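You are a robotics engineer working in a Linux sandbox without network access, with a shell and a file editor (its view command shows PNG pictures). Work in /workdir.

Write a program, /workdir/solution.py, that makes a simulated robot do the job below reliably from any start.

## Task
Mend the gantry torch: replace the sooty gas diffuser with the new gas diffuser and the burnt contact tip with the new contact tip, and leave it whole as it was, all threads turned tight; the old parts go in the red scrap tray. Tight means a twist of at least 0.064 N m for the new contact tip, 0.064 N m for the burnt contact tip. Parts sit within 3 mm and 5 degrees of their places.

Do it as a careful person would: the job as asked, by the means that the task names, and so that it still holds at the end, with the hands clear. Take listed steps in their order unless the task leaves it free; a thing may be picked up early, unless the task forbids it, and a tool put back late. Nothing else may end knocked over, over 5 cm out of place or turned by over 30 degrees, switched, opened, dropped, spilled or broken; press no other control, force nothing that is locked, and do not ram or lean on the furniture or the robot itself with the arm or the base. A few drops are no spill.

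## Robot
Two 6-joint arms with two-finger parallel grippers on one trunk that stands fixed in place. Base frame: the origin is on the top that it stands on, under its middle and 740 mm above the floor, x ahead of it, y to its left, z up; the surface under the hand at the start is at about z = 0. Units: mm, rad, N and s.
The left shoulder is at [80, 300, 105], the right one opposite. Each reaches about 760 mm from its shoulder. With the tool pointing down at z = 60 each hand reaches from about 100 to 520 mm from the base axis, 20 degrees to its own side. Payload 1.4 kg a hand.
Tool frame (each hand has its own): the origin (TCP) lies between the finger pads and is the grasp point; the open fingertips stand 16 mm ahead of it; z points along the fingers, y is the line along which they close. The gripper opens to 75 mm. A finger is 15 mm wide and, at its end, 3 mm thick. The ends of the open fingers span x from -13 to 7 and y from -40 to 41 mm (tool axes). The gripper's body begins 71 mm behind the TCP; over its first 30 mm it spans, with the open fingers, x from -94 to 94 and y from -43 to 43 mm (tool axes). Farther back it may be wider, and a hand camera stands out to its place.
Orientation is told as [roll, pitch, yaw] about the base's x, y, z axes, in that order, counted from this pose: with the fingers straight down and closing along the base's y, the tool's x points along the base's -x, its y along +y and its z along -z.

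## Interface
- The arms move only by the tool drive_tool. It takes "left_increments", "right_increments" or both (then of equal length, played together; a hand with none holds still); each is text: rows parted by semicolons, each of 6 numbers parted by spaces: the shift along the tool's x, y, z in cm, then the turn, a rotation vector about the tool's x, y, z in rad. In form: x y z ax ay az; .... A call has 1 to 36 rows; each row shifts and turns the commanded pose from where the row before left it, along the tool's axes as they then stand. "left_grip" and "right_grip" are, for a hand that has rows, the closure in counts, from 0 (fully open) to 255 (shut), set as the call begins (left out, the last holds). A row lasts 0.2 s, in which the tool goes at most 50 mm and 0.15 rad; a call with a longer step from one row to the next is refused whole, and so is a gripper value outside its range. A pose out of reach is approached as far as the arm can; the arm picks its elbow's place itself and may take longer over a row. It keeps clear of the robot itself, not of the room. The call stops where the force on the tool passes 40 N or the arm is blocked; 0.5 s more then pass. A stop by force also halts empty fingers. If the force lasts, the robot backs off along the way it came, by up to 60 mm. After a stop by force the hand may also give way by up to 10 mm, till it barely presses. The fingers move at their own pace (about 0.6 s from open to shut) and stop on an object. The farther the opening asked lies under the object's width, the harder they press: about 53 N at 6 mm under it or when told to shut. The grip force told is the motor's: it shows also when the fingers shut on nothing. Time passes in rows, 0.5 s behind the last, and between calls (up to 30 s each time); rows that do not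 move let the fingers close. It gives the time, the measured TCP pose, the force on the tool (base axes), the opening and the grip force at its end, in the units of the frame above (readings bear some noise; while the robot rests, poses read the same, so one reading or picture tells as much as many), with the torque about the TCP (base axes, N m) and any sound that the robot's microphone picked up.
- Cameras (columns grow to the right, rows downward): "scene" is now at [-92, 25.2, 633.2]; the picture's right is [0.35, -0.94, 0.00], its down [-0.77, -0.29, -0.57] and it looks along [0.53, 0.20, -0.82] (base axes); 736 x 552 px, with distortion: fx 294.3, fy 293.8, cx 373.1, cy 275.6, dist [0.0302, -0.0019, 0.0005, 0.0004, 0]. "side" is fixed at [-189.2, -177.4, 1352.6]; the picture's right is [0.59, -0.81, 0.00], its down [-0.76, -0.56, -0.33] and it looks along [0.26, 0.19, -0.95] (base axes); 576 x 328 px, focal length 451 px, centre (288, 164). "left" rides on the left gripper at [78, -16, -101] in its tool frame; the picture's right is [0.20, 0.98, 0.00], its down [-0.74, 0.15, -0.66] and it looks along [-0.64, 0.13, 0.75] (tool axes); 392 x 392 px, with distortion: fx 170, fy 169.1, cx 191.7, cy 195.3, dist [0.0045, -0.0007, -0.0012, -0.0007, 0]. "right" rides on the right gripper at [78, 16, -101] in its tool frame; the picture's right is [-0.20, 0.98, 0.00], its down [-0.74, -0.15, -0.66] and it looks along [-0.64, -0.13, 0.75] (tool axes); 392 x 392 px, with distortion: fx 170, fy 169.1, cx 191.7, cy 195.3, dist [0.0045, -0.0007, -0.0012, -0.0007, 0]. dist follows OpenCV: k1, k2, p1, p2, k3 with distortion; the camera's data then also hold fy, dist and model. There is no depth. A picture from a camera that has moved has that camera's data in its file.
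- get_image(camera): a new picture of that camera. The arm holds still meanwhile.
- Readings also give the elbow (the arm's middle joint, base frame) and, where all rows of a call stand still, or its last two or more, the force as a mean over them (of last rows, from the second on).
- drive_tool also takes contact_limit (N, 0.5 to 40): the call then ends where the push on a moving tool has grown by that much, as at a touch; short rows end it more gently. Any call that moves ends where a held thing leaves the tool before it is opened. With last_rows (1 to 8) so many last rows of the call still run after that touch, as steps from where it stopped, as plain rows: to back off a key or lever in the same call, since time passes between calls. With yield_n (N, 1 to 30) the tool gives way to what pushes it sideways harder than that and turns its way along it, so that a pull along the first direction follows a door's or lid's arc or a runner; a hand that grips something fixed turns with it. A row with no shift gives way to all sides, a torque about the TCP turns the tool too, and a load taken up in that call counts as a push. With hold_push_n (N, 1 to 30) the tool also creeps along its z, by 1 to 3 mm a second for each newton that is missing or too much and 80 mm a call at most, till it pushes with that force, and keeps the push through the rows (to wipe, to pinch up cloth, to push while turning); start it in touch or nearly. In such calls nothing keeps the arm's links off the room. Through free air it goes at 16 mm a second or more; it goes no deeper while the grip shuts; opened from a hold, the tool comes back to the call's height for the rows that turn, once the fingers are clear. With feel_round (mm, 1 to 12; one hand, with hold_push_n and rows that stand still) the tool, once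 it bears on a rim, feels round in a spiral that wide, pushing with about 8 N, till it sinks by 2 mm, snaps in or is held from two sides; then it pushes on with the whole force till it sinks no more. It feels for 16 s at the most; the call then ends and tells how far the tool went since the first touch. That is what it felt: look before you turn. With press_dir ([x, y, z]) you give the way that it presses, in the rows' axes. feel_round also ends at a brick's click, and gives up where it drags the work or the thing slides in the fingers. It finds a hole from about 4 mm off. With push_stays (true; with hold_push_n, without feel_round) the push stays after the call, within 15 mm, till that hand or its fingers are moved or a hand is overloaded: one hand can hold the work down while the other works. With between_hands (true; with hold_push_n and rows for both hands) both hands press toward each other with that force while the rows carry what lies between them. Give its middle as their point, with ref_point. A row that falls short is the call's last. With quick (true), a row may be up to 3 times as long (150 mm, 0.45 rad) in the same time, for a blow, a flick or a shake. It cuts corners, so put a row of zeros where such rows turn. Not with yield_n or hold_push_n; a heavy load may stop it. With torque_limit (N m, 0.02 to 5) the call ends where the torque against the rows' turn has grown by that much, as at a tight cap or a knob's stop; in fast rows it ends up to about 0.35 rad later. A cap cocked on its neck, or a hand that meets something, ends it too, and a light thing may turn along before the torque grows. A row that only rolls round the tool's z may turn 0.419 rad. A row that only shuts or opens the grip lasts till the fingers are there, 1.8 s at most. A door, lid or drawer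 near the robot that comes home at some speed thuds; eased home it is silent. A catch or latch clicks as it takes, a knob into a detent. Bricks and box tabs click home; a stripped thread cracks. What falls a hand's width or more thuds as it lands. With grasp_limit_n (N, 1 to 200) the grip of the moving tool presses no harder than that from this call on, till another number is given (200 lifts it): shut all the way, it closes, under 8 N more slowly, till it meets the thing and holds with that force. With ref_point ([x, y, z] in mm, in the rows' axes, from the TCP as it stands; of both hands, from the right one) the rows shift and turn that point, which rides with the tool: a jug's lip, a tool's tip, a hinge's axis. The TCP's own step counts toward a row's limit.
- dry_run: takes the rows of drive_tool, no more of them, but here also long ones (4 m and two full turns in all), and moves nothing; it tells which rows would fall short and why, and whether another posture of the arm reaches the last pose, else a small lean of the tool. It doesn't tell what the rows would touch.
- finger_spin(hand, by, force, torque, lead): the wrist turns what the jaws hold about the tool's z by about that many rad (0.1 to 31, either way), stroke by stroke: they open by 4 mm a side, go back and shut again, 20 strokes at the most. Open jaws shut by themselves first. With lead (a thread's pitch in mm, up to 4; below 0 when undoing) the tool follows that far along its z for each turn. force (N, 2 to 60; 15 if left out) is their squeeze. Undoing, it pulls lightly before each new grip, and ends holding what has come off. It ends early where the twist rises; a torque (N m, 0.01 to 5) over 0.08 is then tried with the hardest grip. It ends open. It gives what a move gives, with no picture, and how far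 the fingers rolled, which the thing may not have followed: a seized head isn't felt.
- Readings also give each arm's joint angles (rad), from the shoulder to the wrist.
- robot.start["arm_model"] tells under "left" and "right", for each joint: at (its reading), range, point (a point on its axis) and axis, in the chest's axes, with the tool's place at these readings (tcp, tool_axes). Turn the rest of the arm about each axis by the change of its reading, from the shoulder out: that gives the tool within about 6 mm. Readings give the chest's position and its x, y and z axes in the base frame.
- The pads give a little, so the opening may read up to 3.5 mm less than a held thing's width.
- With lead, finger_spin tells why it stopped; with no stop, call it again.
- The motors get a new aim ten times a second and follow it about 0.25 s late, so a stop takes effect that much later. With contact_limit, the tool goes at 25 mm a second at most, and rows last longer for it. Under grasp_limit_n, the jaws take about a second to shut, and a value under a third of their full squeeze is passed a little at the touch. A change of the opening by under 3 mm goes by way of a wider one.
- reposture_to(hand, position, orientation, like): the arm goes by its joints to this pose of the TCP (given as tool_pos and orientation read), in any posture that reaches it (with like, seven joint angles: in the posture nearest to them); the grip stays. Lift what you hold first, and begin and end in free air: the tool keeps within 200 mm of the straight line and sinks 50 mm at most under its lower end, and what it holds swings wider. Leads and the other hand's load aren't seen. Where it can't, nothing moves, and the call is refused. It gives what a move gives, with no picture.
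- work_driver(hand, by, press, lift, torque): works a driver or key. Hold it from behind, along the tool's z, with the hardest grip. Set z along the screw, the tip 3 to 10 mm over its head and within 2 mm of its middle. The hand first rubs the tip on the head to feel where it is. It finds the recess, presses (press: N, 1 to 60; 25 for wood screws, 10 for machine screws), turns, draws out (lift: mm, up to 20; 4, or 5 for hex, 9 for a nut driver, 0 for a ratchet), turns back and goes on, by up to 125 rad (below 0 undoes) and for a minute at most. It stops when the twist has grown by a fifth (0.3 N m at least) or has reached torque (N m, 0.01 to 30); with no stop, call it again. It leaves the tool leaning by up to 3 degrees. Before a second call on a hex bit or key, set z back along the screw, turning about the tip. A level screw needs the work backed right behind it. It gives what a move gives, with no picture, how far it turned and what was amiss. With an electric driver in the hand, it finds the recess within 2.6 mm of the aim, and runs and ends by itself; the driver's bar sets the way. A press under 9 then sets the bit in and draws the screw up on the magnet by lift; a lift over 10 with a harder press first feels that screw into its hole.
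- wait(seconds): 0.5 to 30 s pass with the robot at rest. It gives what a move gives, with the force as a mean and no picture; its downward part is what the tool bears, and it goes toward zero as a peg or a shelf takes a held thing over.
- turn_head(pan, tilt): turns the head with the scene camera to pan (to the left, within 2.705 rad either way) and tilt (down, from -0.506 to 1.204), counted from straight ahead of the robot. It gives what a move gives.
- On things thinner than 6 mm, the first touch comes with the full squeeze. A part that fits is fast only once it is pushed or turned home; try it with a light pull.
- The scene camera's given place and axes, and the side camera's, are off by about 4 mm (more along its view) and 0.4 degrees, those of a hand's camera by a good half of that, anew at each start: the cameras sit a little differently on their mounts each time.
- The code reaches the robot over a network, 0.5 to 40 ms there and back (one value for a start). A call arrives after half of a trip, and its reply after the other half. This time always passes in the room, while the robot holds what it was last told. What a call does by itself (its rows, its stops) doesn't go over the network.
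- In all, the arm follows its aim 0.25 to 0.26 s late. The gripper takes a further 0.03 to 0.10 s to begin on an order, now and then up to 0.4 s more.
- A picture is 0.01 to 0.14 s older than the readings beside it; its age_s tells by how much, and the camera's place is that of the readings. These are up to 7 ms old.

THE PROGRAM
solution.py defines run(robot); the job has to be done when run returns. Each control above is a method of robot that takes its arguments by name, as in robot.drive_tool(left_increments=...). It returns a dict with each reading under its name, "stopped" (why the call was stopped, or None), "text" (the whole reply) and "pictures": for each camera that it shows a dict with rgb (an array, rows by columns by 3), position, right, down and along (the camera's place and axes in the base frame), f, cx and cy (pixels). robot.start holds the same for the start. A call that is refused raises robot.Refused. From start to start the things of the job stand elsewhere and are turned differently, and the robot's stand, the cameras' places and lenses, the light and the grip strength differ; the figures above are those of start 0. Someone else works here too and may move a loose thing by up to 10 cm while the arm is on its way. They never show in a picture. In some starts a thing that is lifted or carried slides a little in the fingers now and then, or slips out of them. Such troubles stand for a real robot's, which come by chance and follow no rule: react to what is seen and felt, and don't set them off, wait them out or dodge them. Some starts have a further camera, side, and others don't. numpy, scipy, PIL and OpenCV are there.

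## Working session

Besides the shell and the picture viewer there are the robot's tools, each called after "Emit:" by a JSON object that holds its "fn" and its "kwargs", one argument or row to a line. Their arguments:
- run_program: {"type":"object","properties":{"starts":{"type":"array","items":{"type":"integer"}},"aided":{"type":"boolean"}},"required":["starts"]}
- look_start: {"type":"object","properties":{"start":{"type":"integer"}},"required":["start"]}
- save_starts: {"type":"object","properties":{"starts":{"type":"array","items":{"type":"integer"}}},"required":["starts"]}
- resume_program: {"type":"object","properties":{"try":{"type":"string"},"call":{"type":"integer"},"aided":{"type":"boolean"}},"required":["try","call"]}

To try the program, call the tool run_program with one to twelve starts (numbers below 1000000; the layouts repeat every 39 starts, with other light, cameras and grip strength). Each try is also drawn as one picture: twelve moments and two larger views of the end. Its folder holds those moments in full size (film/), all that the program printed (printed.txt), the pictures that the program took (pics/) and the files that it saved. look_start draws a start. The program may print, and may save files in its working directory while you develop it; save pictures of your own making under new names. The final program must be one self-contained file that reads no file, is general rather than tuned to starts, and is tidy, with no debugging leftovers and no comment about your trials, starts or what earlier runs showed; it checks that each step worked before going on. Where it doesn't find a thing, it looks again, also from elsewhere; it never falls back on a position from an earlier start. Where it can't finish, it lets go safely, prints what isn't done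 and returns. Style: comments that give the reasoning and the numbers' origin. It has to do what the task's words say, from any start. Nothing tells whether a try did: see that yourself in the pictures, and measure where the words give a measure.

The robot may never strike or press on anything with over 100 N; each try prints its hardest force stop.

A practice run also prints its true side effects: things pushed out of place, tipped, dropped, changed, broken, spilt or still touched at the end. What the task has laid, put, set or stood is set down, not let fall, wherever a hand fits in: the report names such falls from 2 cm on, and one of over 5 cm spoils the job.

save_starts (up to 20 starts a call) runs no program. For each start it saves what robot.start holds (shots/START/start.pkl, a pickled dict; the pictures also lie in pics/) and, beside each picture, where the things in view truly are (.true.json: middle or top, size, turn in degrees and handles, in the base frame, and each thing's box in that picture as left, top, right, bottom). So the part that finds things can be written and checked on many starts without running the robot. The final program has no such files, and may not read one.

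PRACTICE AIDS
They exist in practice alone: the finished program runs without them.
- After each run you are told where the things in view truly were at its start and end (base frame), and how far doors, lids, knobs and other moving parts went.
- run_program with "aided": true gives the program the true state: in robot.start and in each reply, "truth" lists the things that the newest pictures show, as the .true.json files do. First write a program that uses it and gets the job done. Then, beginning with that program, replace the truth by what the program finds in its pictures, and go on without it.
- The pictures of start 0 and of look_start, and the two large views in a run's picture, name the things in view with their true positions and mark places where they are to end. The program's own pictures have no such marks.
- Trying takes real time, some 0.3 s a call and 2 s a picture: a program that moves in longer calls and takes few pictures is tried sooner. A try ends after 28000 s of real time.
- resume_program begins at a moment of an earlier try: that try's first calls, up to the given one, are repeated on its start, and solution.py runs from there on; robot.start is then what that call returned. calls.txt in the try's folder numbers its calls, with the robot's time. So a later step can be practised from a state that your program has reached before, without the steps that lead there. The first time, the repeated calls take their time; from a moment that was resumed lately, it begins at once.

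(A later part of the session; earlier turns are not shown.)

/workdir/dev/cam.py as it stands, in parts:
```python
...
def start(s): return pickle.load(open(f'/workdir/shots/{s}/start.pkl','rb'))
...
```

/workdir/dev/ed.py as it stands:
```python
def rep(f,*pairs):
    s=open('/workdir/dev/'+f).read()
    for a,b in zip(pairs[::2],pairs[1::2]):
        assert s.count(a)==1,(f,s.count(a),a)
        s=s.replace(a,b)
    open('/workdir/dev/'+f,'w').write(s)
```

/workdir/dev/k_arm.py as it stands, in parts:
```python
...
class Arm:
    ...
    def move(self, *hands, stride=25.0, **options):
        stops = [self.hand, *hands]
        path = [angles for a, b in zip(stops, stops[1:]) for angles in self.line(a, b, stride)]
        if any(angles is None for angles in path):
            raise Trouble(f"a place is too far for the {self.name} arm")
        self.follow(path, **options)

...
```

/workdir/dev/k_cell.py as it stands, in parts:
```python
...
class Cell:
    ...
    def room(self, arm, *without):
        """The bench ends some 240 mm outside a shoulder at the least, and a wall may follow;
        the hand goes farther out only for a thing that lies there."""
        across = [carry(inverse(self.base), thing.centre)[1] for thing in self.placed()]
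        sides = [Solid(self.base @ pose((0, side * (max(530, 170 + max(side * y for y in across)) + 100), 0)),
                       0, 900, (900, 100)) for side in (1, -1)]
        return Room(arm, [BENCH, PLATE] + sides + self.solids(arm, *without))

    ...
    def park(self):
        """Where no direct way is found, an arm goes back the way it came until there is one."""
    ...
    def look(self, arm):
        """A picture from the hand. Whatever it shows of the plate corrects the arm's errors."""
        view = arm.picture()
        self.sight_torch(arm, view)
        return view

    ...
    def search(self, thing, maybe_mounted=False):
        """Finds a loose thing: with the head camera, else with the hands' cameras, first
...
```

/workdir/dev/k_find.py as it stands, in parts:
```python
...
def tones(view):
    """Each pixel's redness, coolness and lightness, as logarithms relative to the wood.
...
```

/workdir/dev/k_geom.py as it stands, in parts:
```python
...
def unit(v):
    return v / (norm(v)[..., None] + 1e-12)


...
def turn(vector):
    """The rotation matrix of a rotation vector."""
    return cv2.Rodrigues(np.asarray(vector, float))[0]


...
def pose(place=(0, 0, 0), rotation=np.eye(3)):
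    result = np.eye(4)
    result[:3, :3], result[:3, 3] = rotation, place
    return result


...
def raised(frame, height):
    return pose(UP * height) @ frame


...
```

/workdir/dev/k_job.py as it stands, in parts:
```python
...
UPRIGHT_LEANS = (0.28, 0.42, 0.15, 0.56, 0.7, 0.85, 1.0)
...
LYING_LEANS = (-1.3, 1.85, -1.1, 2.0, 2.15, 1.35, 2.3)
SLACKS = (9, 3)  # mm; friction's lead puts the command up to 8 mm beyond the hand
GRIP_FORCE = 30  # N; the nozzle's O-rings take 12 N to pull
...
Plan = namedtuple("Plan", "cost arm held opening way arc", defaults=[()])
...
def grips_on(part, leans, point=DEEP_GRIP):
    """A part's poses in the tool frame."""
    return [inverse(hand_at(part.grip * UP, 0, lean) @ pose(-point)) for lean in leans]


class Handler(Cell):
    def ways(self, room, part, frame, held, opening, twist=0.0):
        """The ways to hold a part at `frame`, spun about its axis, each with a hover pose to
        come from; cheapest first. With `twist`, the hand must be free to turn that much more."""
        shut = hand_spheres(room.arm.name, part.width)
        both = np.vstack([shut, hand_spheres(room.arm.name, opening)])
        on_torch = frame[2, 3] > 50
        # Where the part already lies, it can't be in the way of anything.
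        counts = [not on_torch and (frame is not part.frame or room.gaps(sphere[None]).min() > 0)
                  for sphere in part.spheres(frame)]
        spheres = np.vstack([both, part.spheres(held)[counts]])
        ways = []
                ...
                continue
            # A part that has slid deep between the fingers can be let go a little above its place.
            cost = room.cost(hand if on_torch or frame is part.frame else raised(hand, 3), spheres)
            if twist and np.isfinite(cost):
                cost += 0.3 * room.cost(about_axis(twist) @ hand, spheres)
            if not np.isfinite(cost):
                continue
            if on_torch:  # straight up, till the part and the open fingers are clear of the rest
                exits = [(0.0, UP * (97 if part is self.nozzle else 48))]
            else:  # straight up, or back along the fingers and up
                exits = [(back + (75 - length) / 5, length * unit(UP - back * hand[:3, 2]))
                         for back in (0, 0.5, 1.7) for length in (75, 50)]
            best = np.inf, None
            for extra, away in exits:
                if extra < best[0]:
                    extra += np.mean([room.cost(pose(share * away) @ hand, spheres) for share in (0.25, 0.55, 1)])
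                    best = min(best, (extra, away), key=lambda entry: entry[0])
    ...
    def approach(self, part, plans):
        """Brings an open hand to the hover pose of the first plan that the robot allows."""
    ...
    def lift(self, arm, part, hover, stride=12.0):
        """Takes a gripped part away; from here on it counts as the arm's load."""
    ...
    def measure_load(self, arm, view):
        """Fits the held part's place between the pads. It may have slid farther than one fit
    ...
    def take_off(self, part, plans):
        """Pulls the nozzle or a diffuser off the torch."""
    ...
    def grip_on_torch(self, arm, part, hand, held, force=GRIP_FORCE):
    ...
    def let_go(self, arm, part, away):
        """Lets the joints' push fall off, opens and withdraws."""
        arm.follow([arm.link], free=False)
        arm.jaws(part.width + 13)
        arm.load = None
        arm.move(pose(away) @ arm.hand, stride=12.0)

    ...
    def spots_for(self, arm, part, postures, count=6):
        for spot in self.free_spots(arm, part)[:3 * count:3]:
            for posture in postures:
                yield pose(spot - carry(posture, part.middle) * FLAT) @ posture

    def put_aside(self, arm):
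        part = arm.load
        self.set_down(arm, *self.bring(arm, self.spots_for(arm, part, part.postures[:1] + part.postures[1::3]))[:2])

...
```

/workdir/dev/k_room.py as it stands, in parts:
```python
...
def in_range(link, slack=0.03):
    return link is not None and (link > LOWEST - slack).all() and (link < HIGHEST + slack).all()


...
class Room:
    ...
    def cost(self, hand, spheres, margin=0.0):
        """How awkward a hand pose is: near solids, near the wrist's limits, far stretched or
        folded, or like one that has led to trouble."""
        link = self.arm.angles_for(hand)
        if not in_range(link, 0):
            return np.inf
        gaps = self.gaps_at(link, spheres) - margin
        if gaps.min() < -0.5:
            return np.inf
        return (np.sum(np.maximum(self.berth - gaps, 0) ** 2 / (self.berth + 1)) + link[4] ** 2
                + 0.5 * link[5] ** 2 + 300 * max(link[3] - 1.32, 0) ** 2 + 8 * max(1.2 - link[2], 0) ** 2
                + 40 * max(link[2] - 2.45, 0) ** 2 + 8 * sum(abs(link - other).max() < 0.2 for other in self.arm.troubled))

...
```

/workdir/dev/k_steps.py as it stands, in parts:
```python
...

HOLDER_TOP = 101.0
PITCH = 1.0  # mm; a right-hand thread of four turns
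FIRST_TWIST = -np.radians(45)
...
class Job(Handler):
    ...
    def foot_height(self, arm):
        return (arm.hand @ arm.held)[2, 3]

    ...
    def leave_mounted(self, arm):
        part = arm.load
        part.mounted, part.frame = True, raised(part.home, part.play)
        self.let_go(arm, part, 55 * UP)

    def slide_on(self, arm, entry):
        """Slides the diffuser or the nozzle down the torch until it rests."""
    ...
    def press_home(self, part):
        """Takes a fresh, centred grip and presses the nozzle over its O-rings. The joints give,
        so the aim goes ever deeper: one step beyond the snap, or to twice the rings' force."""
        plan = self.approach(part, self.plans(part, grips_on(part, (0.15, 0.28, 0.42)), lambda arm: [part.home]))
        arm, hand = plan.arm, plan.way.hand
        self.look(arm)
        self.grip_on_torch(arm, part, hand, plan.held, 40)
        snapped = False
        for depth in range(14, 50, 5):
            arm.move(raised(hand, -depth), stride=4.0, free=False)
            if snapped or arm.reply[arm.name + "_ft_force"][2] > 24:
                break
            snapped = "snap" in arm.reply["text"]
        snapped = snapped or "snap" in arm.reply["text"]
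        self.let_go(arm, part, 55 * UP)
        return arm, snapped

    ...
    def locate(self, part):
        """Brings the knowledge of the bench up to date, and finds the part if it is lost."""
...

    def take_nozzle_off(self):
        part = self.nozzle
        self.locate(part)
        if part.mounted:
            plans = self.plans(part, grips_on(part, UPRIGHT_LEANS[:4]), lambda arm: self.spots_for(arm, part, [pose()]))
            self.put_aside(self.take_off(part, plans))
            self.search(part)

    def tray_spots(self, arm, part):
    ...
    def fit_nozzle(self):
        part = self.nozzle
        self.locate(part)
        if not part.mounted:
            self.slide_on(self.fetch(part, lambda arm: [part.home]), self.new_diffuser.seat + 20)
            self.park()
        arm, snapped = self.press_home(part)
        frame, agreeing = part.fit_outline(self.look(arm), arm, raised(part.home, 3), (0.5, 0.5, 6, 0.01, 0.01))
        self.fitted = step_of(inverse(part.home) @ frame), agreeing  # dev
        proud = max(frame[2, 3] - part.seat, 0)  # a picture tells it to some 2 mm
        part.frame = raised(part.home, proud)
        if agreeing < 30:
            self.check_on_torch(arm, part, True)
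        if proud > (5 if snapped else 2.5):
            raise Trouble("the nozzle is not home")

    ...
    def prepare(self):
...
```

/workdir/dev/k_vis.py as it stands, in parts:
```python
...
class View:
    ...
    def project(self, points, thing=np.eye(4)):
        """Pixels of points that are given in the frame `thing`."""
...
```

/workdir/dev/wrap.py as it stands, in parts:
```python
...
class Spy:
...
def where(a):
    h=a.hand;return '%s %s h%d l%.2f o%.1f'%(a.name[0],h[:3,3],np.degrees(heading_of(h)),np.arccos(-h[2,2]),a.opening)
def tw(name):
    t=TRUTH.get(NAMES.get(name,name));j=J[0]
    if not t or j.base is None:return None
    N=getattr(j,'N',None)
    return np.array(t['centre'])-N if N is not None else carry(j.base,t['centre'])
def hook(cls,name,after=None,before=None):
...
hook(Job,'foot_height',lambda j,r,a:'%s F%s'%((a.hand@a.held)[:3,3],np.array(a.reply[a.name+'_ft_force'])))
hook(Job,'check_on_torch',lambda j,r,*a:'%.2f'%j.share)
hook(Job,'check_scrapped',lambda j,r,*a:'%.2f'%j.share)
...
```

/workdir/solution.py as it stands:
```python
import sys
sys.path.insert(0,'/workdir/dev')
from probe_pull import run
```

```bash
cd /workdir/dev; cat k_geom.py | sed -n 1,80p; grep -n "def \|^class" k_vis.py; grep -n "def colour" -A8 k_vis.py; cat ../runs/048_start25/log.txt | tail -32
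```

```text
import copy
from collections import namedtuple
from itertools import product

import cv2
import numpy as np
from scipy.linalg import block_diag
from scipy.ndimage import map_coordinates
from scipy.spatial.transform import Rotation

# ---------------------------------------------------------------------------
# Geometry. Poses are 4x4 matrices, lengths mm, angles rad.
# ---------------------------------------------------------------------------

AHEAD, LEFTWARD, UP = np.eye(3)
FLAT = np.array([1.0, 1.0, 0.0])


def norm(v):
    return np.linalg.norm(v, axis=-1)


def unit(v):
    return v / (norm(v)[..., None] + 1e-12)


def dot(a, b):
    return np.sum(a * b, axis=-1)


def turn(vector):
    """The rotation matrix of a rotation vector."""
    return cv2.Rodrigues(np.asarray(vector, float))[0]


def turn_of(matrix):
    return Rotation.from_matrix(matrix).as_rotvec()


def pose(place=(0, 0, 0), rotation=np.eye(3)):
    result = np.eye(4)
    result[:3, :3], result[:3, 3] = rotation, place
    return result


def inverse(frame):
    return pose(-frame[:3, 3] @ frame[:3, :3], frame[:3, :3].T)


def carry(frame, points):
    """Points given in a frame, as seen from outside it."""
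    return np.asarray(points, float) @ frame[:3, :3].T + frame[:3, 3]


def nudge(step):
    """The pose of a step of six numbers: a shift and a rotation vector."""
    return pose(step[:3], turn(step[3:]))


def step_of(frame):
    return np.r_[frame[:3, 3], turn_of(frame[:3, :3])]


def raised(frame, height):
    return pose(UP * height) @ frame


def spun(frame, centre, angle):
    """A frame turned about the vertical through a point."""
    return pose(centre) @ pose(rotation=turn(UP * angle)) @ pose(-np.asarray(centre)) @ frame


def along(place, axis):
    """The pose of a round part from its foot and its axis."""
    swing = np.cross(UP, axis)
    swing = unit(swing) if norm(swing) > 1e-6 else AHEAD
    return pose(place, turn(swing * np.arccos(np.clip(axis[2], -1, 1))))


def blend(start, end, share):
8:def given_pose(picture):
14:class View:
17:    def __init__(self, picture, frame):
25:    def eye(self):
28:    def project(self, points, thing=np.eye(4)):
40:    def ray(self, pixels):
46:    def on_level(self, pixels, height):
50:    def inside(self, pixels, border=3):
53:    def colour(self, pixels):
58:    def edges(self, outline, thing, reach, weights=None):
85:def match(view, find_edges, thing, doubt, reaches, step=np.zeros(6), blur=1e-3):
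110:def joined(parts):
114:def chosen(columns, which):
118:def segment(start, end, count, outward):
124:def circle(centre, radius, count=12):
130:def silhouette(profile, eye, spacing=1.5):
155:def in_turned(profile, points, margin=0.0):
161:def hidden(points, eye, solid, start=3.0):
179:def in_hand(points, opening, margin=1.5):
189:def finger_edges(view, tool, reach):
212:def is_blue(colours):
216:def in_torch(points, top):
224:def plate_outline(eye):
239:def plate_edges(view, torch, reach, solid):
248:def turned_edges(view, thing, reach, profile, solid, top=np.inf):
262:def blue_patch(view):
276:def rough_torch(view, doubt):
288:    def edges(torch, reach):
53:    def colour(self, pixels):
54-        where = [pixels[..., 1], pixels[..., 0]]
55-        return np.stack([map_coordinates(self.rgb[..., i], where, order=1, mode="nearest")
56-                         for i in range(3)], -1)
57-
58-    def edges(self, outline, thing, reach, weights=None):
59-        """Searches across an outline, `reach` pixels each way, for the colour step.
60-
61-        An outline is points, its tangents there and the outward directions. With weights,
 125  278 lift r [ -4.3  -5.8 160. ] h59 l0.40 o26.9
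 126  278 sight_torch #19 True r [ -4.5  -5.3 159.9] h59 l0.40 o26.9 sd0.2 load err [-0.9 -2.3 -4.9]
 133  296    !! drive_tool ['heard: snap'] None
 133  296 let_go r [ -2.1  -2.5 121.6] h59 l0.47 o26.9 foot [ 2.4  2.6 62.2] F[-2.7 -1.8 14.5]
 137  301 sight_torch #20 True r [ -2.4  -2.9 176. ] h59 l0.47 o41.1 sd0.2
 142  312 shut_on r [ -2.3  -2.7 123.4] h60 l0.42 o27.0 F[ 0.3 -0.2  1.1]
 143  314 lift r [ -2.6  -5.9 125.9] h60 l0.38 o26.9
 145  319    !! drive_tool ['heard: pop'] None
 146  319 sight_torch #21 True r [ -3.2  -5.1 160.8] h60 l0.40 o26.9 sd0.2 load err [-1.7 -2.3 -0.6]
 149  325 sight_torch #22 True r [ -3.9  -5.3 159.2] h59 l0.41 o26.9 sd0.2 load err [-1.4 -2.5 -0.2]
 152  330 sight_torch #23 True r [ -3.2  -5.2 159.5] h59 l0.40 o26.9 sd0.2 load err [-1.8 -2.4  0.1]
 158  345    !! drive_tool ['heard: snap'] None
 158  345 let_go r [ -2.4  -3.4 123.8] h59 l0.44 o26.9 foot [ 0.5  0.4 65.5] F[-1.5 -1.2  8.1]
 162  350 sight_torch #24 True r [ -1.5  -2.9 177.4] h59 l0.44 o40.9 sd0.2
 170  365 shut_on r [ -1.7  -4.  124.2] h60 l0.42 o27.1 F[0.3 0.9 0.2]
 171  367    !! drive_tool ['heard: pop'] None
 171  367 lift r [ -3.   -6.2 154.9] h60 l0.38 o26.8
 172  367 sight_torch #25 True r [ -3.   -6.  155.1] h60 l0.38 o26.8 sd0.2 load err [-0.5 -1.8 -0.3]
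 179  386    !! drive_tool ['heard: snap'] None
 179  386 let_go r [ -1.5  -1.9 124.5] h59 l0.47 o26.8 foot [ 3.4  3.8 65.6] F[-4.6 -2.1 14.6]
 183  391 sight_torch #26 True r [ -0.6  -1.3 179.7] h59 l0.48 o41.2 sd0.2
 190  404 shut_on r [ -2.5  -2.9 124.4] h59 l0.42 o26.7 F[-0.8 -1.3  1.3]
 191  406 lift r [ -1.8  -3.9 124.3] h60 l0.39 o26.7
 193  411    !! drive_tool ['heard: pop'] None
 194  411 sight_torch #27 True r [ -4.8  -5.9 159.8] h59 l0.40 o26.7 sd0.2 load err [-1.4 -2.8 -0.7]
 202  434    !! drive_tool ['heard: snap'] None
 202  434 let_go r [ -2.   -2.2 121.8] h59 l0.47 o26.7 foot [ 2.7  2.8 62.7] F[-2.4 -5.8 19.5]
 210  452 approach nozzle cost8 op45 arc0 r [ -0.5  -2.7 219.5] h59 l0.42 o45.9
 211  452 sight_torch #28 True r [ -0.3  -2.9 219.6] h59 l0.42 o45.9 sd0.2
 219  468 shut_on r [ -2.4  -3.2 124.7] h60 l0.41 o27.1 F[ 0.  -0.3  0.5]
 220  471    !! drive_tool ['heard: pop'] None
 220  471 TROUBLE the nozzle is not in the fingers
```

```bash
cd /workdir/dev; cat > e.py <<'EOF'
import ed
ed.rep('k_steps.py',
'''    def take_nozzle_off(self):
        part = self.nozzle
        self.locate(part)
        if part.mounted:
            plans = self.plans(part, grips_on(part, UPRIGHT_LEANS[:4]), lambda arm: self.spots_for(arm, part, [pose()]))
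            self.put_aside(self.take_off(part, plans))
            self.search(part)
''','''    def holder_bare(self, view):
        """Whether the holder's brass shows (coolness under -0.4) where a diffuser (over 0.1) would hide it."""
        front = unit(view.eye * FLAT) * HOLDER_RADIUS
        points = [turn(UP * angle) @ front + height * UP for angle in (-0.6, 0, 0.6) for height in (83, 87, 91, 95)]
        self.cool = map_coordinates(tones(view)[1], view.project(points).T[::-1], order=1).mean()  # dev
        return map_coordinates(tones(view)[1], view.project(points).T[::-1], order=1).mean() < -0.2

    def take_nozzle_off(self):
        """The loose diffuser can wedge in the nozzle and come along, only to drop out on the way.
        Then the nozzle goes back on, which strings the diffuser on the tip again, for a fresh pull."""
        part, pulls = self.nozzle, 0
        self.locate(part)
        while part.mounted:
            plans = self.plans(part, grips_on(part, UPRIGHT_LEANS[:4]), lambda arm: self.spots_for(arm, part, [pose()]))
            arm, pulls = self.take_off(part, plans), pulls + 1
            view = self.look(arm)
            self.measure_load(arm, view)
            short = self.old_tip.seat + self.old_tip.length + 15 - self.foot_height(arm)
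            if short > 0:  # it has slid in the fingers, and would catch on the tip
                arm.move(raised(arm.hand, short), stride=10.0, free=False)
            if pulls < 3 and self.holder_bare(view):
                self.slide_on(arm, self.old_diffuser.seat + self.old_diffuser.length)
            else:
                self.put_aside(arm)
                self.search(part)
''',
'HOLDER_TOP = 101.0\n','HOLDER_TOP, HOLDER_RADIUS = 101.0, 6.5\n',
'self.new_diffuser.seat + 20)','self.new_diffuser.seat + self.new_diffuser.length)',
'''        plan = self.approach(part, self.plans(part, grips_on(part, (0.15, 0.28, 0.42)), lambda arm: [part.home]))
        arm, hand = plan.arm, plan.way.hand
''','''        # The flatter the fingers, the more the wrist gives sideways and cocks the nozzle.
        plans = [Plan(way.cost + 100 * max(lean - 0.28, 0), arm, held, part.width + 18, way)
                 for lean in (0.15, 0.22, 0.28, 0.35, 0.42) for held in grips_on(part, [lean]) for arm in self.arms
                 for way in self.ways(self.room(arm, part), part, part.frame, held, part.width + 18, empty=True)]
        plan = self.approach(part, sorted(plans, key=lambda plan: plan.cost))
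        arm, hand = plan.arm, plan.way.hand
''')
ed.rep('k_job.py',
'''    def ways(self, room, part, frame, held, opening, twist=0.0):
        """The ways to hold a part at `frame`, spun about its axis, each with a hover pose to
        come from; cheapest first. With `twist`, the hand must be free to turn that much more."""''',
'''    def ways(self, room, part, frame, held, opening, twist=0.0, empty=False):
        """The ways to hold a part at `frame`, spun about its axis, each with a hover pose to
        come from; cheapest first. With `twist`, the hand must be free to turn that much more;
        with `empty`, it comes and goes without the part."""''',
'(97 if part is self.nozzle else 48)','(97 if part is self.nozzle and not empty else 48)',
'self.let_go(arm, part, 55 * UP)' if False else 'SLACKS = (9, 3)','SLACKS = (9, 3)')
ed.rep('k_room.py',
'''        if not in_range(link, 0):
            return np.inf''','''        if not in_range(link, 0.03 if self.arm.load else 0):  # a part is never held just as planned
            return np.inf''')
EOF
python3 e.py
cat > probe_pull.py <<'EOF'
from wrap import *
import wrap
def probe(j):
    j.prepare()
    part=j.nozzle
    j.locate(part)
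    for k in range(14):
        plans = j.plans(part, grips_on(part, UPRIGHT_LEANS[:4]), lambda arm: j.spots_for(arm, part, [pose()]))
        plan=j.approach(part,plans);arm,way=plan.arm,plan.way
        j.look(arm);j.grip_on_torch(arm,part,way.hand,plan.held)
        j.lift(arm,part,way.hover,stride=(12.,7.)[k%2])
        v=j.look(arm);j.measure_load(arm,v);b=j.holder_bare(v)
        print(k,where(arm),'foot',(arm.hand@arm.held)[:3,3],'diff',tw('sooty gas diffuser'),b,'%.2f'%j.cool,'#%d'%(len(REC)-1))
        j.slide_on(arm,99)
        if not b:
            j.park()
            arm,s=j.press_home(part);part.frame=part.home
            j.look(arm)
            print('    press',s,where(arm),np.array(arm.reply[arm.name+'_ft_force']),tw('nozzle'))
def run(robot):
    wrap.LOG=open('log.txt','w')
    j=J[0]=Job(Spy(robot));j.lost_over_torch=False
    for t in robot.start.get('truth') or []:
        if t['name']=='long copper nozzle':j.N=np.array(t['centre'])*FLAT
    try:probe(j)
    except Trouble as e:print('trouble',e)
    pickle.dump(REC,open('rec.pkl','wb'))
EOF
python3 -c "import k_steps"
```

```text
(no output)
```

Emit:
{"fn": "run_program", "kwargs": {
  "starts": [103,99,64,60,59,115],
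  "aided": true
}}

```text
start 103: the program ran to its end; ended at 1254 s after 703 calls; force stops 0; side effects: none; picture: runs/049_start103/film.png
truly, at the start (base frame, mm): new gas diffuser middle [96.0, -139.0, 10.0], turned 133.0 degrees; new contact tip middle [278.0, -232.0, 23.0], turned 36.0 degrees; long copper nozzle middle [280.0, -140.0, 103.0], turned -90.0 degrees; scrap top [270.0, 160.0, 4.0], turned -90.0 degrees; leaflet middle [498.0, -192.0, 133.0], turned -93.0 degrees; red scrap tray middle [270.0, 160.0, 16.0], turned -90.0 degrees
truly, at the end (base frame, mm): new gas diffuser middle [96.0, -139.0, 10.0], turned 133.0 degrees; new contact tip middle [278.0, -232.0, 23.0], turned 36.0 degrees; long copper nozzle middle [280.0, -140.0, 103.0], turned -106.0 degrees; burnt contact tip middle [280.0, -140.0, 117.0], turned -90.0 degrees; scrap top [270.0, 160.0, 4.0], turned -90.0 degrees; leaflet middle [498.0, -192.0, 133.0], turned -93.0 degrees; red scrap tray middle [270.0, 160.0, 16.0], turned -90.0 degrees
ess True r [ -0.5  -0.5 181.2] h30 l0.33 o40.6 [-1.8 -0.7 -0.9] [  0.   0. 103.]
1 r [ -3.   -4.9 216.1] h60 l0.40 o27.5 foot [ -1.9  -1.9 159.5] diff [ 0.  0. 89.] False 0.37 #15
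    press True r [  0.5   0.4 180.4] h30 l0.32 o40.3 [ 0.7 -0.4  0.3] [  0.   0. 103.]
2 r [ -2.5  -5.5 216.9] h60 l0.40 o27.8 foot [ -1.1  -2.  160.8] diff [ 0.  0. 89.] False 0.39 #21
    press True r [  0.3  -0.2 181.4] h29 l0.33 o40.4 [-0.7 -1.3 -1.1] [  1.   0. 103.]
3 r [ -2.7  -6.3 216.6] h60 l0.40 o26.9 foot [ -0.9  -2.5 160.6] diff [ 0.  0. 89.] False 0.38 #27
    press True r [ -0.1  -0.4 179. ] h30 l0.32 o40.7 [ 0.1 -0.6 -0.5] [  0.   0. 103.]
4 r [ -2.8  -5.3 216.8] h59 l0.40 o27.0 foot [ -1.5  -1.8 160.3] diff [ 0.  0. 89.] False 0.38 #33
    press True r [ -0.4  -0.3 181.9] h30 l0.32 o40.7 [ 0.1  0.8 -1.4] [  0.   0. 103.]
5 r [ -3.1  -5.5 217.4] h60 l0.40 o27.0 foot [ -1.7  -2.4 160. ] diff [ 0.  0. 89.] False 0.39 #39
    press True r [ -0.3   0.2 180.4] h30 l0.32 o40.7 [-0.1 -1.3 -0.5] [  0.   0. 103.]
6 r [ -4.   -5.6 217.8] h59 l0.40 o26.9 foot [ -3.  -2. 160.] diff [ 0.  0. 89.] False 0.39 #45
    press True r [  0.7   0.3 182.4] h30 l0.33 o41.1 [ 0.3 -0.1  0.1] [  0.   0. 103.]
7 r [ -2.7  -4.7 215.9] h59 l0.40 o26.8 foot [ -1.7  -1.3 158.5] diff [ 0.  0. 89.] False 0.38 #51
    press True r [  0.1   0.2 181.2] h30 l0.33 o41.0 [-1.1 -0.8 -1. ] [  0.   0. 103.]
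8 r [ -2.4  -5.5 217.6] h60 l0.40 o27.1 foot [ -1.3  -2.4 160.6] diff [ 0.  0. 89.] False 0.39 #57
    press True r [ -0.1  -0.2 183.4] h29 l0.32 o40.7 [-0.1  0.   0.2] [  0.   0. 103.]
9 r [ -3.   -5.5 217.1] h60 l0.40 o26.8 foot [ -1.8  -2.2 160. ] diff [ 0.  0. 89.] False 0.38 #63
    press True r [ -1.6  -1.1 179.4] h30 l0.32 o40.8 [ 0.7 -0.3 -0.2] [  0.   0. 103.]
10 r [ -3.5  -4.4 217.3] h59 l0.40 o27.1 foot [ -2.3  -0.8 160.3] diff [ 0.  0. 89.] False 0.38 #69
    press True r [ -0.2  -0.1 178.1] h30 l0.33 o40.8 [ 0.  -0.5 -0.6] [  0.   0. 103.]
11 r [ -3.4  -4.5 216.2] h60 l0.41 o26.7 foot [ -1.8  -0.9 158.3] diff [ 0.  0. 89.] False 0.38 #75
    press True r [ -0.7  -0.4 178.3] h30 l0.32 o40.7 [-0.6 -1.1 -0.7] [  0.   0. 103.]
12 r [ -4.3  -5.  216.3] h60 l0.40 o26.9 foot [ -3.5  -2.2 159.4] diff [ 0.  0. 89.] False 0.39 #81
    press True r [ -0.1   0.2 181.1] h30 l0.32 o40.8 [-1.9 -0.8 -1.6] [  0.   0. 103.]
13 r [ -3.   -5.5 216.2] h59 l0.40 o26.9 foot [ -2.   -2.6 158.7] diff [ 0.  0. 89.] False 0.39 #87
    press True r [  0.2   0.1 179.8] h30 l0.33 o41.1 [ 1.4  0.9 -0.2] [  0.   0. 103.]

start 99: the program ran to its end; ended at 1451 s after 759 calls; force stops 0; side effects: none; picture: runs/049_start99/film.png
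truly, at the start (base frame, mm): new gas diffuser middle [147.0, 83.0, 10.0], turned 8.0 degrees; new contact tip middle [347.0, -121.0, 23.0], turned 115.0 degrees; long copper nozzle middle [280.0, 10.0, 103.0], turned -90.0 degrees; scrap top [270.0, 310.0, 4.0], turned -90.0 degrees; red scrap tray middle [270.0, 310.0, 16.0], turned -90.0 degrees; leaflet middle [503.0, 37.0, 133.0], turned -83.0 degrees
truly, at the end (base frame, mm): new gas diffuser middle [147.0, 83.0, 10.0], turned 8.0 degrees; new contact tip middle [347.0, -121.0, 23.0], turned 115.0 degrees; long copper nozzle middle [280.0, 10.0, 103.0], turned -89.0 degrees; burnt contact tip middle [280.0, 10.0, 117.0], turned -90.0 degrees; scrap top [270.0, 310.0, 4.0], turned -90.0 degrees; leaflet middle [503.0, 37.0, 133.0], turned -83.0 degrees; red scrap tray middle [270.0, 310.0, 16.0], turned -90.0 degrees
 h-59 l0.28 o40.4 [-1.4  1.5 -0.9] [  0.   0. 103.]
1 l [ -0.7   4.2 218.4] h-75 l0.27 o27.0 foot [ -0.7   2.  160.3] diff [ 0.  0. 89.] False 0.26 #15
    press True l [  3.1   5.4 178.1] h-59 l0.32 o40.4 [-0.1  1.5  0.1] [  0.   0. 103.]
2 l [ -0.5   4.4 218.9] h-75 l0.27 o26.9 foot [ -0.3   1.8 160.3] diff [ 0.  0. 89.] False 0.26 #21
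    press True l [  2.3   0.3 182.2] h-59 l0.37 o40.4 [-0.5  1.7 -1.7] [  1.  -1. 104.]
3 l [ -1.    5.9 218.7] h-75 l0.27 o26.9 foot [ -1.3   3.1 161.7] diff [ 0.  0. 89.] False 0.25 #27
    press True l [  1.7   1.7 181.1] h-59 l0.33 o40.7 [-0.9  0.6 -1. ] [  0.   0. 103.]
4 l [  0.7   3.4 217.9] h-75 l0.27 o26.8 foot [  0.7   0.1 160.5] diff [ 0.  0. 89.] False 0.25 #33
    press True l [ -1.1   2.9 179.7] h-59 l0.34 o40.1 [-0.8 -0.1 -0.7] [  0.   0. 103.]
5 l [ -0.4   4.7 219.6] h-75 l0.27 o26.8 foot [ -0.3   2.1 160.8] diff [ 0.  0. 89.] False 0.26 #39
    press True l [  0.2   5.3 177.8] h-59 l0.34 o40.5 [-0.4  1.8 -1.8] [  0.   0. 103.]
6 l [ -1.    4.9 218.5] h-74 l0.27 o26.9 foot [ -1.1   3.1 160.2] diff [ 0.  0. 89.] False 0.27 #45
    press True l [  0.6   5.1 179.1] h-59 l0.33 o40.4 [-0.8  1.2 -1.6] [  0.  -1. 103.]
7 l [ -0.2   4.6 219.1] h-75 l0.26 o27.0 foot [ -0.    1.7 161. ] diff [ 0.  0. 89.] False 0.26 #51
    press True l [  2.5   4.3 177.2] h-59 l0.32 o40.5 [-0.8  2.  -2.3] [  0.   0. 103.]
8 l [ -0.8   5.5 217.7] h-75 l0.26 o27.0 foot [ -0.9   3.4 160.3] diff [ 0.  0. 89.] False 0.24 #57
    press True l [  2.7   4.4 179.6] h-59 l0.32 o40.5 [-0.9  1.5 -1.7] [  0.   0. 103.]
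9 l [  1.4   5.6 219.4] h-74 l0.27 o27.1 foot [  1.4   3.2 161.6] diff [ 0.  0. 89.] False 0.24 #63
    press True l [  0.3   1.3 177.2] h-59 l0.32 o40.5 [ 1.4 -0.5 -0.4] [  0.   0. 103.]
10 l [  1.3   5.4 218.6] h-74 l0.26 o26.9 foot [  1.3   3.5 160.7] diff [ 0.  0. 89.] False 0.25 #69
    press True l [  1.7   4.9 179.4] h-59 l0.33 o40.7 [-0.7  0.2 -1.7] [  0.   0. 103.]
11 l [ -0.5   4.9 218.2] h-75 l0.27 o26.8 foot [ -0.4   2.1 159.1] diff [ 0.  0. 89.] False 0.28 #75
    press True l [  1.6   4.1 180.1] h-59 l0.33 o40.6 [-1.   1.6 -1.7] [  1.  -1. 103.]
12 l [ -0.4   6.4 216.4] h-74 l0.26 o27.0 foot [ -0.7   4.1 159.4] diff [ 0.  0. 89.] False 0.26 #81
    press True l [  2.9   2.4 183.3] h-59 l0.33 o40.6 [-0.1 -0.1 -0.6] [  0.  -1. 103.]
13 l [  0.6   4.3 218.7] h-75 l0.27 o27.1 foot [  0.8   1.  162.1] diff [ 0.  0. 89.] False 0.27 #87
    press True l [  0.    0.6 181.9] h-60 l0.34 o40.3 [ 0.1 -0.5 -1.1] [  0.   0. 103.]

start 64: the program ran to its end; ended at 1443 s after 810 calls; force stops 0; side effects: none; picture: runs/049_start64/film.png
truly, at the start (base frame, mm): new gas diffuser middle [96.0, -139.0, 10.0], turned 133.0 degrees; new contact tip middle [278.0, -232.0, 23.0], turned 36.0 degrees; long copper nozzle middle [280.0, -140.0, 103.0], turned -90.0 degrees; scrap top [270.0, 160.0, 4.0], turned -90.0 degrees; leaflet middle [498.0, -192.0, 133.0], turned -93.0 degrees; red scrap tray middle [270.0, 160.0, 16.0], turned -90.0 degrees
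truly, at the end (base frame, mm): new gas diffuser middle [96.0, -139.0, 10.0], turned 133.0 degrees; new contact tip middle [278.0, -232.0, 23.0], turned 36.0 degrees; long copper nozzle middle [280.0, -140.0, 103.0], turned -88.0 degrees; burnt contact tip middle [280.0, -140.0, 117.0], turned -90.0 degrees; scrap top [270.0, 160.0, 4.0], turned -90.0 degrees; leaflet middle [498.0, -192.0, 133.0], turned -93.0 degrees; red scrap tray middle [270.0, 160.0, 16.0], turned -90.0 degrees
.6  -4.3 215.3] h44 l0.40 o26.7 foot [ -2.7  -1.6 158.7] diff [ 0.  0. 89.] False 0.32 #9
    press True r [  0.2   0.1 180.1] h30 l0.34 o40.6 [-0.8 -1.1 -1.5] [  0.   0. 103.]
1 r [ -5.1  -5.7 217.9] h44 l0.40 o26.8 foot [ -2.8  -2.6 163.2] diff [ 0.  0. 89.] False 0.35 #15
    press True r [  3.4   1.8 185.5] h29 l0.35 o40.3 [ 0.   0.6 -0.9] [  1.   1. 104.]
2 r [ -3.8  -4.4 216.4] h45 l0.40 o27.0 foot [ -1.3  -1.4 161.5] diff [ 0.  0. 89.] False 0.35 #21
    press True r [ -0.5  -0.5 179.1] h29 l0.32 o40.2 [-1.2 -0.7 -1.2] [  0.   0. 103.]
3 r [ -4.4  -5.4 218. ] h44 l0.40 o27.1 foot [ -2.   -2.4 162. ] diff [ 0.  0. 89.] False 0.35 #29
    press True r [  1.    0.7 181.3] h30 l0.34 o40.6 [-0.1 -0.3 -1.6] [  0.   0. 103.]
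4 r [ -5.4  -5.2 217.2] h45 l0.40 o26.9 foot [ -2.7  -2.  161.3] diff [ 0.  0. 89.] False 0.35 #35
    press True r [ -1.2  -0.7 179.6] h30 l0.33 o40.4 [1.1 0.2 0. ] [  0.   0. 103.]
5 r [ -4.2  -3.6 216.2] h45 l0.41 o27.0 foot [ -1.9  -0.7 160.9] diff [ 0.  0. 89.] False 0.34 #41
    press True r [  1.8   1.3 181.7] h30 l0.35 o40.2 [ 0.2 -0.3 -0.6] [  1.   1. 104.]
6 r [ -2.5  -4.  218.2] h44 l0.40 o26.9 foot [ -0.2  -0.8 163.4] diff [ 0.  0. 89.] False 0.33 #47
    press True r [  2.1   1.3 186. ] h30 l0.34 o40.7 [-1.2 -0.4 -1.5] [  1.   1. 104.]
7 r [ -4.8  -5.  217.7] h44 l0.40 o26.9 foot [ -3.   -2.3 162.5] diff [ 0.  0. 89.] False 0.34 #53
    press True r [  2.4   1.4 183.9] h30 l0.36 o40.5 [-3.  -1.6 -2.4] [  1.   1. 104.]
8 r [ -4.   -4.5 217.8] h45 l0.41 o27.1 foot [ -1.9  -1.5 163.7] diff [ 0.  0. 89.] False 0.35 #59
    press True r [  0.8   0.  181.1] h29 l0.35 o40.4 [-0.1 -0.5 -1.8] [  1.   1. 104.]
9 r [ -5.3  -3.2 215.2] h45 l0.40 o26.8 foot [ -2.9  -0.2 161.3] diff [ 0.  0. 89.] False 0.35 #65
    press True r [  1.3   0.7 181.7] h30 l0.35 o40.5 [-0.7 -0.6 -1.2] [  1.   1. 104.]
10 r [ -4.2  -6.3 218.1] h45 l0.41 o27.1 foot [ -1.7  -3.2 163.3] diff [ 0.  0. 89.] False 0.34 #71
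    press True r [  2.6   1.4 185.5] h30 l0.36 o40.7 [-0.6  0.4 -0.3] [  1.   1. 104.]
11 r [ -4.7  -5.7 217. ] h44 l0.40 o26.9 foot [ -2.7  -3.  162.1] diff [ 0.  0. 89.] False 0.33 #77
    press True r [  2.5   1.5 182.8] h30 l0.35 o40.2 [-0.6 -0.8 -0.8] [  1.   1. 104.]
12 r [ -4.1  -6.  217.1] h44 l0.40 o27.1 foot [ -1.5  -2.9 161.3] diff None True -0.69 #83
13 r [ -4.5  -5.  227.5] h44 l0.41 o26.7 foot [ -2.4  -2.7 170.1] diff [ 0.  0. 89.] False 0.35 #87
    press True r [ -0.8  -0.  177.3] h30 l0.33 o40.4 [-1.  -1.9 -2.1] [  0.   0. 103.]

start 60: the program ran to its end; ended at 1155 s after 602 calls; force stops 0; side effects: none; picture: runs/049_start60/film.png
truly, at the start (base frame, mm): new gas diffuser middle [147.0, 83.0, 10.0], turned 8.0 degrees; new contact tip middle [347.0, -121.0, 23.0], turned 115.0 degrees; long copper nozzle middle [280.0, 10.0, 103.0], turned -90.0 degrees; scrap top [270.0, 310.0, 4.0], turned -90.0 degrees; red scrap tray middle [270.0, 310.0, 16.0], turned -90.0 degrees; leaflet middle [503.0, 37.0, 133.0], turned -83.0 degrees
truly, at the end (base frame, mm): new gas diffuser middle [147.0, 83.0, 10.0], turned 8.0 degrees; new contact tip middle [347.0, -121.0, 23.0], turned 115.0 degrees; long copper nozzle middle [282.0, 9.0, 113.0], turned -77.0 degrees; burnt contact tip middle [280.0, 10.0, 117.0], turned -90.0 degrees; scrap top [270.0, 310.0, 4.0], turned -90.0 degrees; leaflet middle [503.0, 37.0, 133.0], turned -83.0 degrees; red scrap tray middle [270.0, 310.0, 16.0], turned -90.0 degrees
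0 l [ -1.6   3.7 220.5] h-59 l0.27 o27.8 foot [  0.2  -0.1 164.4] diff [ 0.  0. 89.] False 0.30 #9
    press True l [  0.4   0.2 179.9] h-60 l0.33 o40.6 [-0.2 -0.3 -0.8] [  0.   0. 103.]
1 l [ -1.2   4.  218.4] h-60 l0.27 o27.5 foot [ -0.1   1.1 160.9] diff [ 0.  0. 89.] False 0.29 #15
    press True l [ -0.2   1.1 181. ] h-60 l0.33 o40.6 [ 0.8  0.  -0.9] [  0.   0. 103.]
2 l [ -2.2   3.4 218.5] h-59 l0.26 o27.5 foot [ -1.3   1.  160.9] diff [ 0.  0. 89.] False 0.29 #21
    press True l [  0.4   2.1 179.3] h-59 l0.33 o40.4 [ 0.9 -0.6  0. ] [  0.   0. 103.]
3 l [ -1.7   4.  218. ] h-59 l0.27 o27.6 foot [ -0.6   1.1 161.2] diff [ 0.  0. 89.] False 0.28 #27
    press True l [  0.2   0.6 179. ] h-60 l0.36 o40.5 [ 0.5  1.2 -0.2] [  1.  -1. 104.]
4 l [ -1.9   5.2 217.7] h-60 l0.26 o27.3 foot [ -0.5   2.  162.6] diff [ 0.  0. 89.] False 0.28 #33
    press True l [  1.6   0.3 181.1] h-59 l0.36 o40.2 [-0.6  0.9 -1.1] [  1.  -1. 104.]
5 l [ -1.3   3.9 217.6] h-60 l0.26 o27.1 foot [ -0.2   0.7 161.5] diff [ 0.  0. 89.] False 0.27 #39
    press True l [ -0.8   1.9 183.7] h-60 l0.36 o40.9 [-0.5  2.3 -1.3] [  1.  -1. 104.]
6 l [ -1.9   3.6 217.5] h-60 l0.27 o26.7 foot [ -1.2   1.7 161.3] diff None True -0.43 #45
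7 l [ -2.4   5.4 225.4] h-60 l0.40 o27.0 foot [ -0.4   2.4 167.5] diff [ 0.  0. 89.] False 0.25 #49
    press True l [ -2.3   2.5 180.7] h-60 l0.33 o40.5 [ 0.5  0.8 -0.7] [ -1.   1. 104.]
8 l [ -2.1   3.8 218. ] h-59 l0.27 o26.9 foot [ -1.2   2.2 158.5] diff [ 0.  0. 89.] False 0.27 #55
    press True l [ -1.8   2.2 180.3] h-60 l0.32 o40.7 [-0.9  2.4 -1.8] [ -1.   1. 104.]
9 l [ -1.6   3.2 217.9] h-59 l0.27 o27.0 foot [ -0.4   1.2 158.6] diff [ 0.  0. 89.] False 0.29 #61
    press True l [ -0.2  -0.4 179.9] h-59 l0.34 o40.9 [ 0.1  1.  -1.1] [  0.   0. 103.]
10 l [ -1.9   3.6 218.2] h-59 l0.27 o26.9 foot [ -0.8   1.5 159.2] diff [ 0.  0. 89.] False 0.27 #67
    press True l [ -2.7   3.2 179.4] h-60 l0.32 o40.9 [-0.3  1.6 -1.4] [ -1.   1. 103.]
trouble the left arm stopped: stopped in row 15 (left hand): the held thing left the tool; the commanded pose is now the measured one

start 59: the program ran to its end; ended at 1285 s after 715 calls; force stops 0; side effects: none; picture: runs/049_start59/film.png
truly, at the start (base frame, mm): new gas diffuser middle [260.0, -217.0, 10.0], turned 142.0 degrees; new contact tip middle [366.0, -35.0, 23.0], turned 51.0 degrees; long copper nozzle middle [280.0, -140.0, 103.0], turned -90.0 degrees; scrap top [270.0, 160.0, 4.0], turned -90.0 degrees; red scrap tray middle [270.0, 160.0, 16.0], turned -90.0 degrees; leaflet middle [507.0, -99.0, 133.0], turned -87.0 degrees
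truly, at the end (base frame, mm): new gas diffuser middle [260.0, -217.0, 10.0], turned 142.0 degrees; new contact tip middle [366.0, -35.0, 23.0], turned 51.0 degrees; long copper nozzle middle [280.0, -140.0, 103.0], turned -91.0 degrees; burnt contact tip middle [280.0, -140.0, 117.0], turned -90.0 degrees; scrap top [270.0, 160.0, 4.0], turned -90.0 degrees; leaflet middle [507.0, -99.0, 133.0], turned -87.0 degrees; red scrap tray middle [270.0, 160.0, 16.0], turned -90.0 degrees
 -3.1 218.7] h45 l0.27 o27.0 foot [ -2.3  -0.7 159.4] diff [ 0.  0. 89.] False 0.31 #9
    press True r [ -0.1  -0.2 180.7] h30 l0.26 o40.4 [-1.  -0.2 -1. ] [  0.   0. 103.]
1 r [ -2.6  -2.3 218.3] h45 l0.27 o26.9 foot [ -0.7  -0.1 158.9] diff [ 0.  0. 89.] False 0.33 #15
    press True r [  0.2  -0.1 180.8] h30 l0.25 o40.8 [-0.3 -0.1 -1.3] [  0.   0. 103.]
2 r [ -2.9  -2.6 218.9] h44 l0.27 o26.8 foot [ -0.7   0.2 159.6] diff [ 0.  0. 89.] False 0.31 #21
    press True r [ -0.7  -0.9 179.6] h30 l0.25 o40.3 [-1.8 -0.3 -0.7] [  0.   0. 103.]
3 r [ -3.   -3.6 218.4] h44 l0.26 o26.9 foot [ -1.9  -2.3 159.7] diff [ 0.  0. 89.] False 0.31 #27
    press True r [ -2.7  -1.7 180.3] h30 l0.26 o40.7 [ 1.1 -1.7 -1.4] [  0.   0. 103.]
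4 r [ -3.1  -4.1 218.4] h44 l0.27 o27.2 foot [ -1.8  -2.1 159.6] diff [ 0.  0. 89.] False 0.32 #33
    press True r [  0.9   0.2 177.9] h30 l0.27 o40.6 [-0.8  0.4 -0.1] [  0.   0. 103.]
5 r [ -2.6  -2.6 219.5] h45 l0.27 o27.1 foot [ -0.6  -0.3 161.2] diff [ 0.  0. 89.] False 0.31 #39
    press True r [  0.4   0.2 180.1] h30 l0.25 o40.7 [-0.3 -0.4 -0.9] [  0.   0. 103.]
6 r [ -3.9  -2.9 219.1] h45 l0.27 o27.1 foot [ -1.8  -0.5 160.1] diff None True -0.46 #45
7 r [ -2.9  -3.9 229.2] h44 l0.26 o27.0 foot [ -2.   -2.4 170.1] diff [ 0.  0. 89.] False 0.32 #49
    press True r [ -0.1  -0.  179.9] h30 l0.25 o40.2 [ 0.7 -0.1 -1. ] [  0.   0. 103.]
8 r [ -3.2  -2.7 219.3] h45 l0.27 o26.7 foot [ -1.   -0.7 160.1] diff [ 0.  0. 89.] False 0.31 #55
    press True r [ -1.4  -1.1 179.1] h30 l0.26 o40.3 [-0.4 -1.8 -1.7] [  0.   0. 103.]
9 r [ -3.5  -2.8 218.9] h45 l0.27 o27.0 foot [ -1.7  -0.4 160.1] diff [ 0.  0. 89.] False 0.32 #61
    press True r [  1.1   0.6 180.1] h30 l0.26 o40.4 [ 0.5 -0.5 -1.1] [  0.   0. 103.]
10 r [ -3.   -3.6 218.5] h44 l0.27 o27.1 foot [ -1.7  -1.8 160.6] diff [ 0.  0. 89.] False 0.31 #67
    press True r [ -1.2  -0.5 181. ] h30 l0.25 o40.4 [-0.6 -1.  -1.4] [  0.   0. 103.]
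11 r [ -1.3  -1.7 218.3] h45 l0.27 o26.9 foot [  0.5   0.2 159.8] diff [ 0.  0. 89.] False 0.32 #73
    press True r [ -2.   -2.  177.7] h30 l0.26 o40.9 [-1.4 -1.2 -1.9] [  0.   0. 103.]
12 r [ -2.5  -3.3 218.9] h44 l0.27 o27.0 foot [ -1.1  -1.7 159.7] diff [ 0.  0. 89.] False 0.30 #79
    press True r [ -1.8  -1.3 180.8] h29 l0.25 o40.6 [ 0.2 -0.2  0. ] [  0.   0. 103.]
13 r [ -3.5  -3.6 218.2] h44 l0.26 o27.0 foot [ -1.4  -0.9 159.9] diff [ 0.  0. 89.] False 0.34 #85
    press True r [ -1.5  -1.2 178.9] h30 l0.26 o40.4 [-0.1 -0.7 -1.3] [  0.   0. 103.]

start 115: the program ran to its end; ended at 1417 s after 767 calls; force stops 0; side effects: none; picture: runs/049_start115/film.png
truly, at the start (base frame, mm): new gas diffuser middle [352.0, -25.0, 10.0], turned 109.0 degrees; new contact tip middle [312.0, -187.0, 23.0], turned -20.0 degrees; long copper nozzle middle [280.0, -40.0, 103.0], turned -90.0 degrees; burnt contact tip middle [280.0, -40.0, 117.0], turned -90.0 degrees; scrap top [270.0, 260.0, 4.0], turned -90.0 degrees; red scrap tray middle [270.0, 260.0, 16.0], turned -90.0 degrees; leaflet middle [514.0, 97.0, 133.0], turned -88.0 degrees
truly, at the end (base frame, mm): new gas diffuser middle [352.0, -25.0, 10.0], turned 109.0 degrees; new contact tip middle [312.0, -187.0, 23.0], turned -20.0 degrees; long copper nozzle middle [279.0, -41.0, 104.0], turned -91.0 degrees; burnt contact tip middle [280.0, -40.0, 117.0], turned -90.0 degrees; scrap top [270.0, 260.0, 4.0], turned -90.0 degrees; red scrap tray middle [270.0, 260.0, 16.0], turned -90.0 degrees; leaflet middle [514.0, 97.0, 133.0], turned -88.0 degrees
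 True r [ -1.2  -1.  181. ] h45 l0.33 o40.5 [ 0.1 -0.5 -1.5] [  0.   0. 103.]
1 r [ -2.6  -6.1 215.3] h59 l0.40 o27.6 foot [ -1.6  -2.8 159.8] diff [ 0.  0. 89.] False 0.34 #15
    press True r [  0.2  -1.2 184. ] h44 l0.33 o40.8 [-1.1 -2.  -1.7] [  0.   0. 103.]
2 r [ -3.6  -5.6 215.7] h60 l0.40 o27.5 foot [ -2.7  -3.2 160. ] diff [ 0.  0. 89.] False 0.35 #21
    press True r [  1.    1.2 183.7] h45 l0.37 o40.7 [ 0.1 -1.8 -2. ] [  1.   1. 104.]
3 r [ -3.7  -5.7 216. ] h59 l0.40 o27.7 foot [  0.6   2.6 158.6] diff [ 0.  0. 89.] False 0.34 #27
    press True r [ -1.   -2.8 180.1] h45 l0.32 o41.1 [-0.6 -1.1 -0.9] [  0.   0. 103.]
4 r [ -3.9  -5.7 216.4] h59 l0.40 o27.3 foot [ -2.9  -3.1 159.7] diff [ 0.  0. 89.] False 0.33 #33
    press True r [ -0.2  -0.9 180.2] h45 l0.33 o40.6 [ 0.7 -0.9 -0.6] [  0.   0. 103.]
5 r [ -3.1  -5.3 216.8] h60 l0.40 o27.5 foot [ -1.8  -1.9 160.8] diff [ 0.  0. 89.] False 0.36 #39
    press True r [ -0.9  -3.7 178.2] h45 l0.32 o41.1 [-0.7 -0.4  0.1] [  0.   0. 103.]
6 r [ -3.   -5.6 216.6] h59 l0.40 o27.3 foot [ -1.5  -1.5 161.8] diff [ 0.  0. 89.] False 0.33 #45
    press True r [  2.8  -0.9 185. ] h44 l0.34 o40.8 [-0.2 -0.1  0.1] [  1.   1. 104.]
7 r [ -2.8  -5.  217. ] h59 l0.40 o27.4 foot [ -2.   -1.7 162.7] diff [ 0.  0. 89.] False 0.36 #51
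    press True r [  2.7  -3.5 182.9] h44 l0.38 o40.8 [-0.9 -1.  -1.5] [  1.   1. 104.]
8 r [ -3.   -6.  216.4] h60 l0.40 o27.5 foot [  0.8   1.2 158.7] diff [ 0.  0. 89.] False 0.36 #57
    press True r [ -1.1  -2.2 181.3] h45 l0.32 o40.9 [-1.7  0.  -1.8] [  0.   0. 103.]
9 r [ -3.7  -6.  217.2] h60 l0.40 o27.5 foot [ -1.9  -1.8 162.3] diff [ 0.  0. 89.] False 0.35 #63
    press True r [  0.2  -2.  183.5] h45 l0.33 o40.9 [-1.2 -1.4 -1.1] [  0.   0. 103.]
10 r [ -3.1  -4.9 217. ] h59 l0.41 o27.6 foot [ -2.3  -2.  161.1] diff [ 0.  0. 89.] False 0.36 #69
    press True r [  2.3  -2.4 183.1] h44 l0.33 o40.9 [-1.3  0.4  0. ] [  0.   0. 103.]
11 r [ -2.9  -5.1 217.7] h60 l0.41 o27.7 foot [ -1.4  -0.9 162.2] diff [ 0.  0. 89.] False 0.34 #75
    press True r [ -2.2  -2.6 179.5] h45 l0.34 o40.6 [-1.4 -2.1 -2.6] [  0.   0. 103.]
12 r [ -3.7  -5.4 216.3] h60 l0.40 o27.7 foot [ -2.5  -2.7 159.1] diff [ 0.  0. 89.] False 0.35 #81
    press True r [ -1.7  -1.6 179.9] h45 l0.32 o41.0 [-0.3  0.1 -0.4] [ -1.  -1. 104.]
13 r [ -3.8  -5.6 216.7] h59 l0.40 o27.5 foot [ -2.4  -3.  159. ] diff [ 0.  0. 89.] False 0.35 #87
    press True r [ -0.2  -3.4 180.3] h44 l0.32 o40.9 [-0.3 -1.3  0.1] [ -1.  -1. 104.]
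```

```bash
cd /workdir/dev; cat > e.py <<'EOF'
import ed
ed.rep('k_steps.py',
'''        # The flatter the fingers, the more the wrist gives sideways and cocks the nozzle.
        plans = [Plan(way.cost + 100 * max(lean - 0.28, 0), arm, held, part.width + 18, way)
                 for lean in (0.15, 0.22, 0.28, 0.35, 0.42) for held in grips_on(part, [lean]) for arm in self.arms
                 for way in self.ways(self.room(arm, part), part, part.frame, held, part.width + 18, empty=True)]
''','''        # Under a lean of more than 0.28, the wrist gives enough to cock the nozzle.
        leans, opening = (0.15, 0.22, 0.28, 0.35, 0.42), part.width + 18
        plans = [Plan(way.cost + 100 * max(lean - 0.28, 0), arm, held, opening, way)
                 for lean, held in zip(leans, grips_on(part, leans)) for arm in self.arms
                 for way in self.ways(self.room(arm, part), part, part.frame, held, opening, empty=True)]
''',
'(coolness under -0.4) where a diffuser (over 0.1)','(coolness under -0.4) where the diffuser (over 0.2)',
'''.mean() < -0.2
''','''.mean() < -0.1
''')
ed.rep('wrap.py',"hook(Job,'check_on_torch'","hook(Job,'holder_bare',lambda j,r,*a:'%s %.2f'%(r,j.cool))\nhook(Job,'check_on_torch'")
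EOF
python3 e.py; cp sol_wrap.py ../solution.py; cat ../solution.py
```

```text
import sys
sys.path.insert(0,'/workdir/dev')
from wrap import run
```

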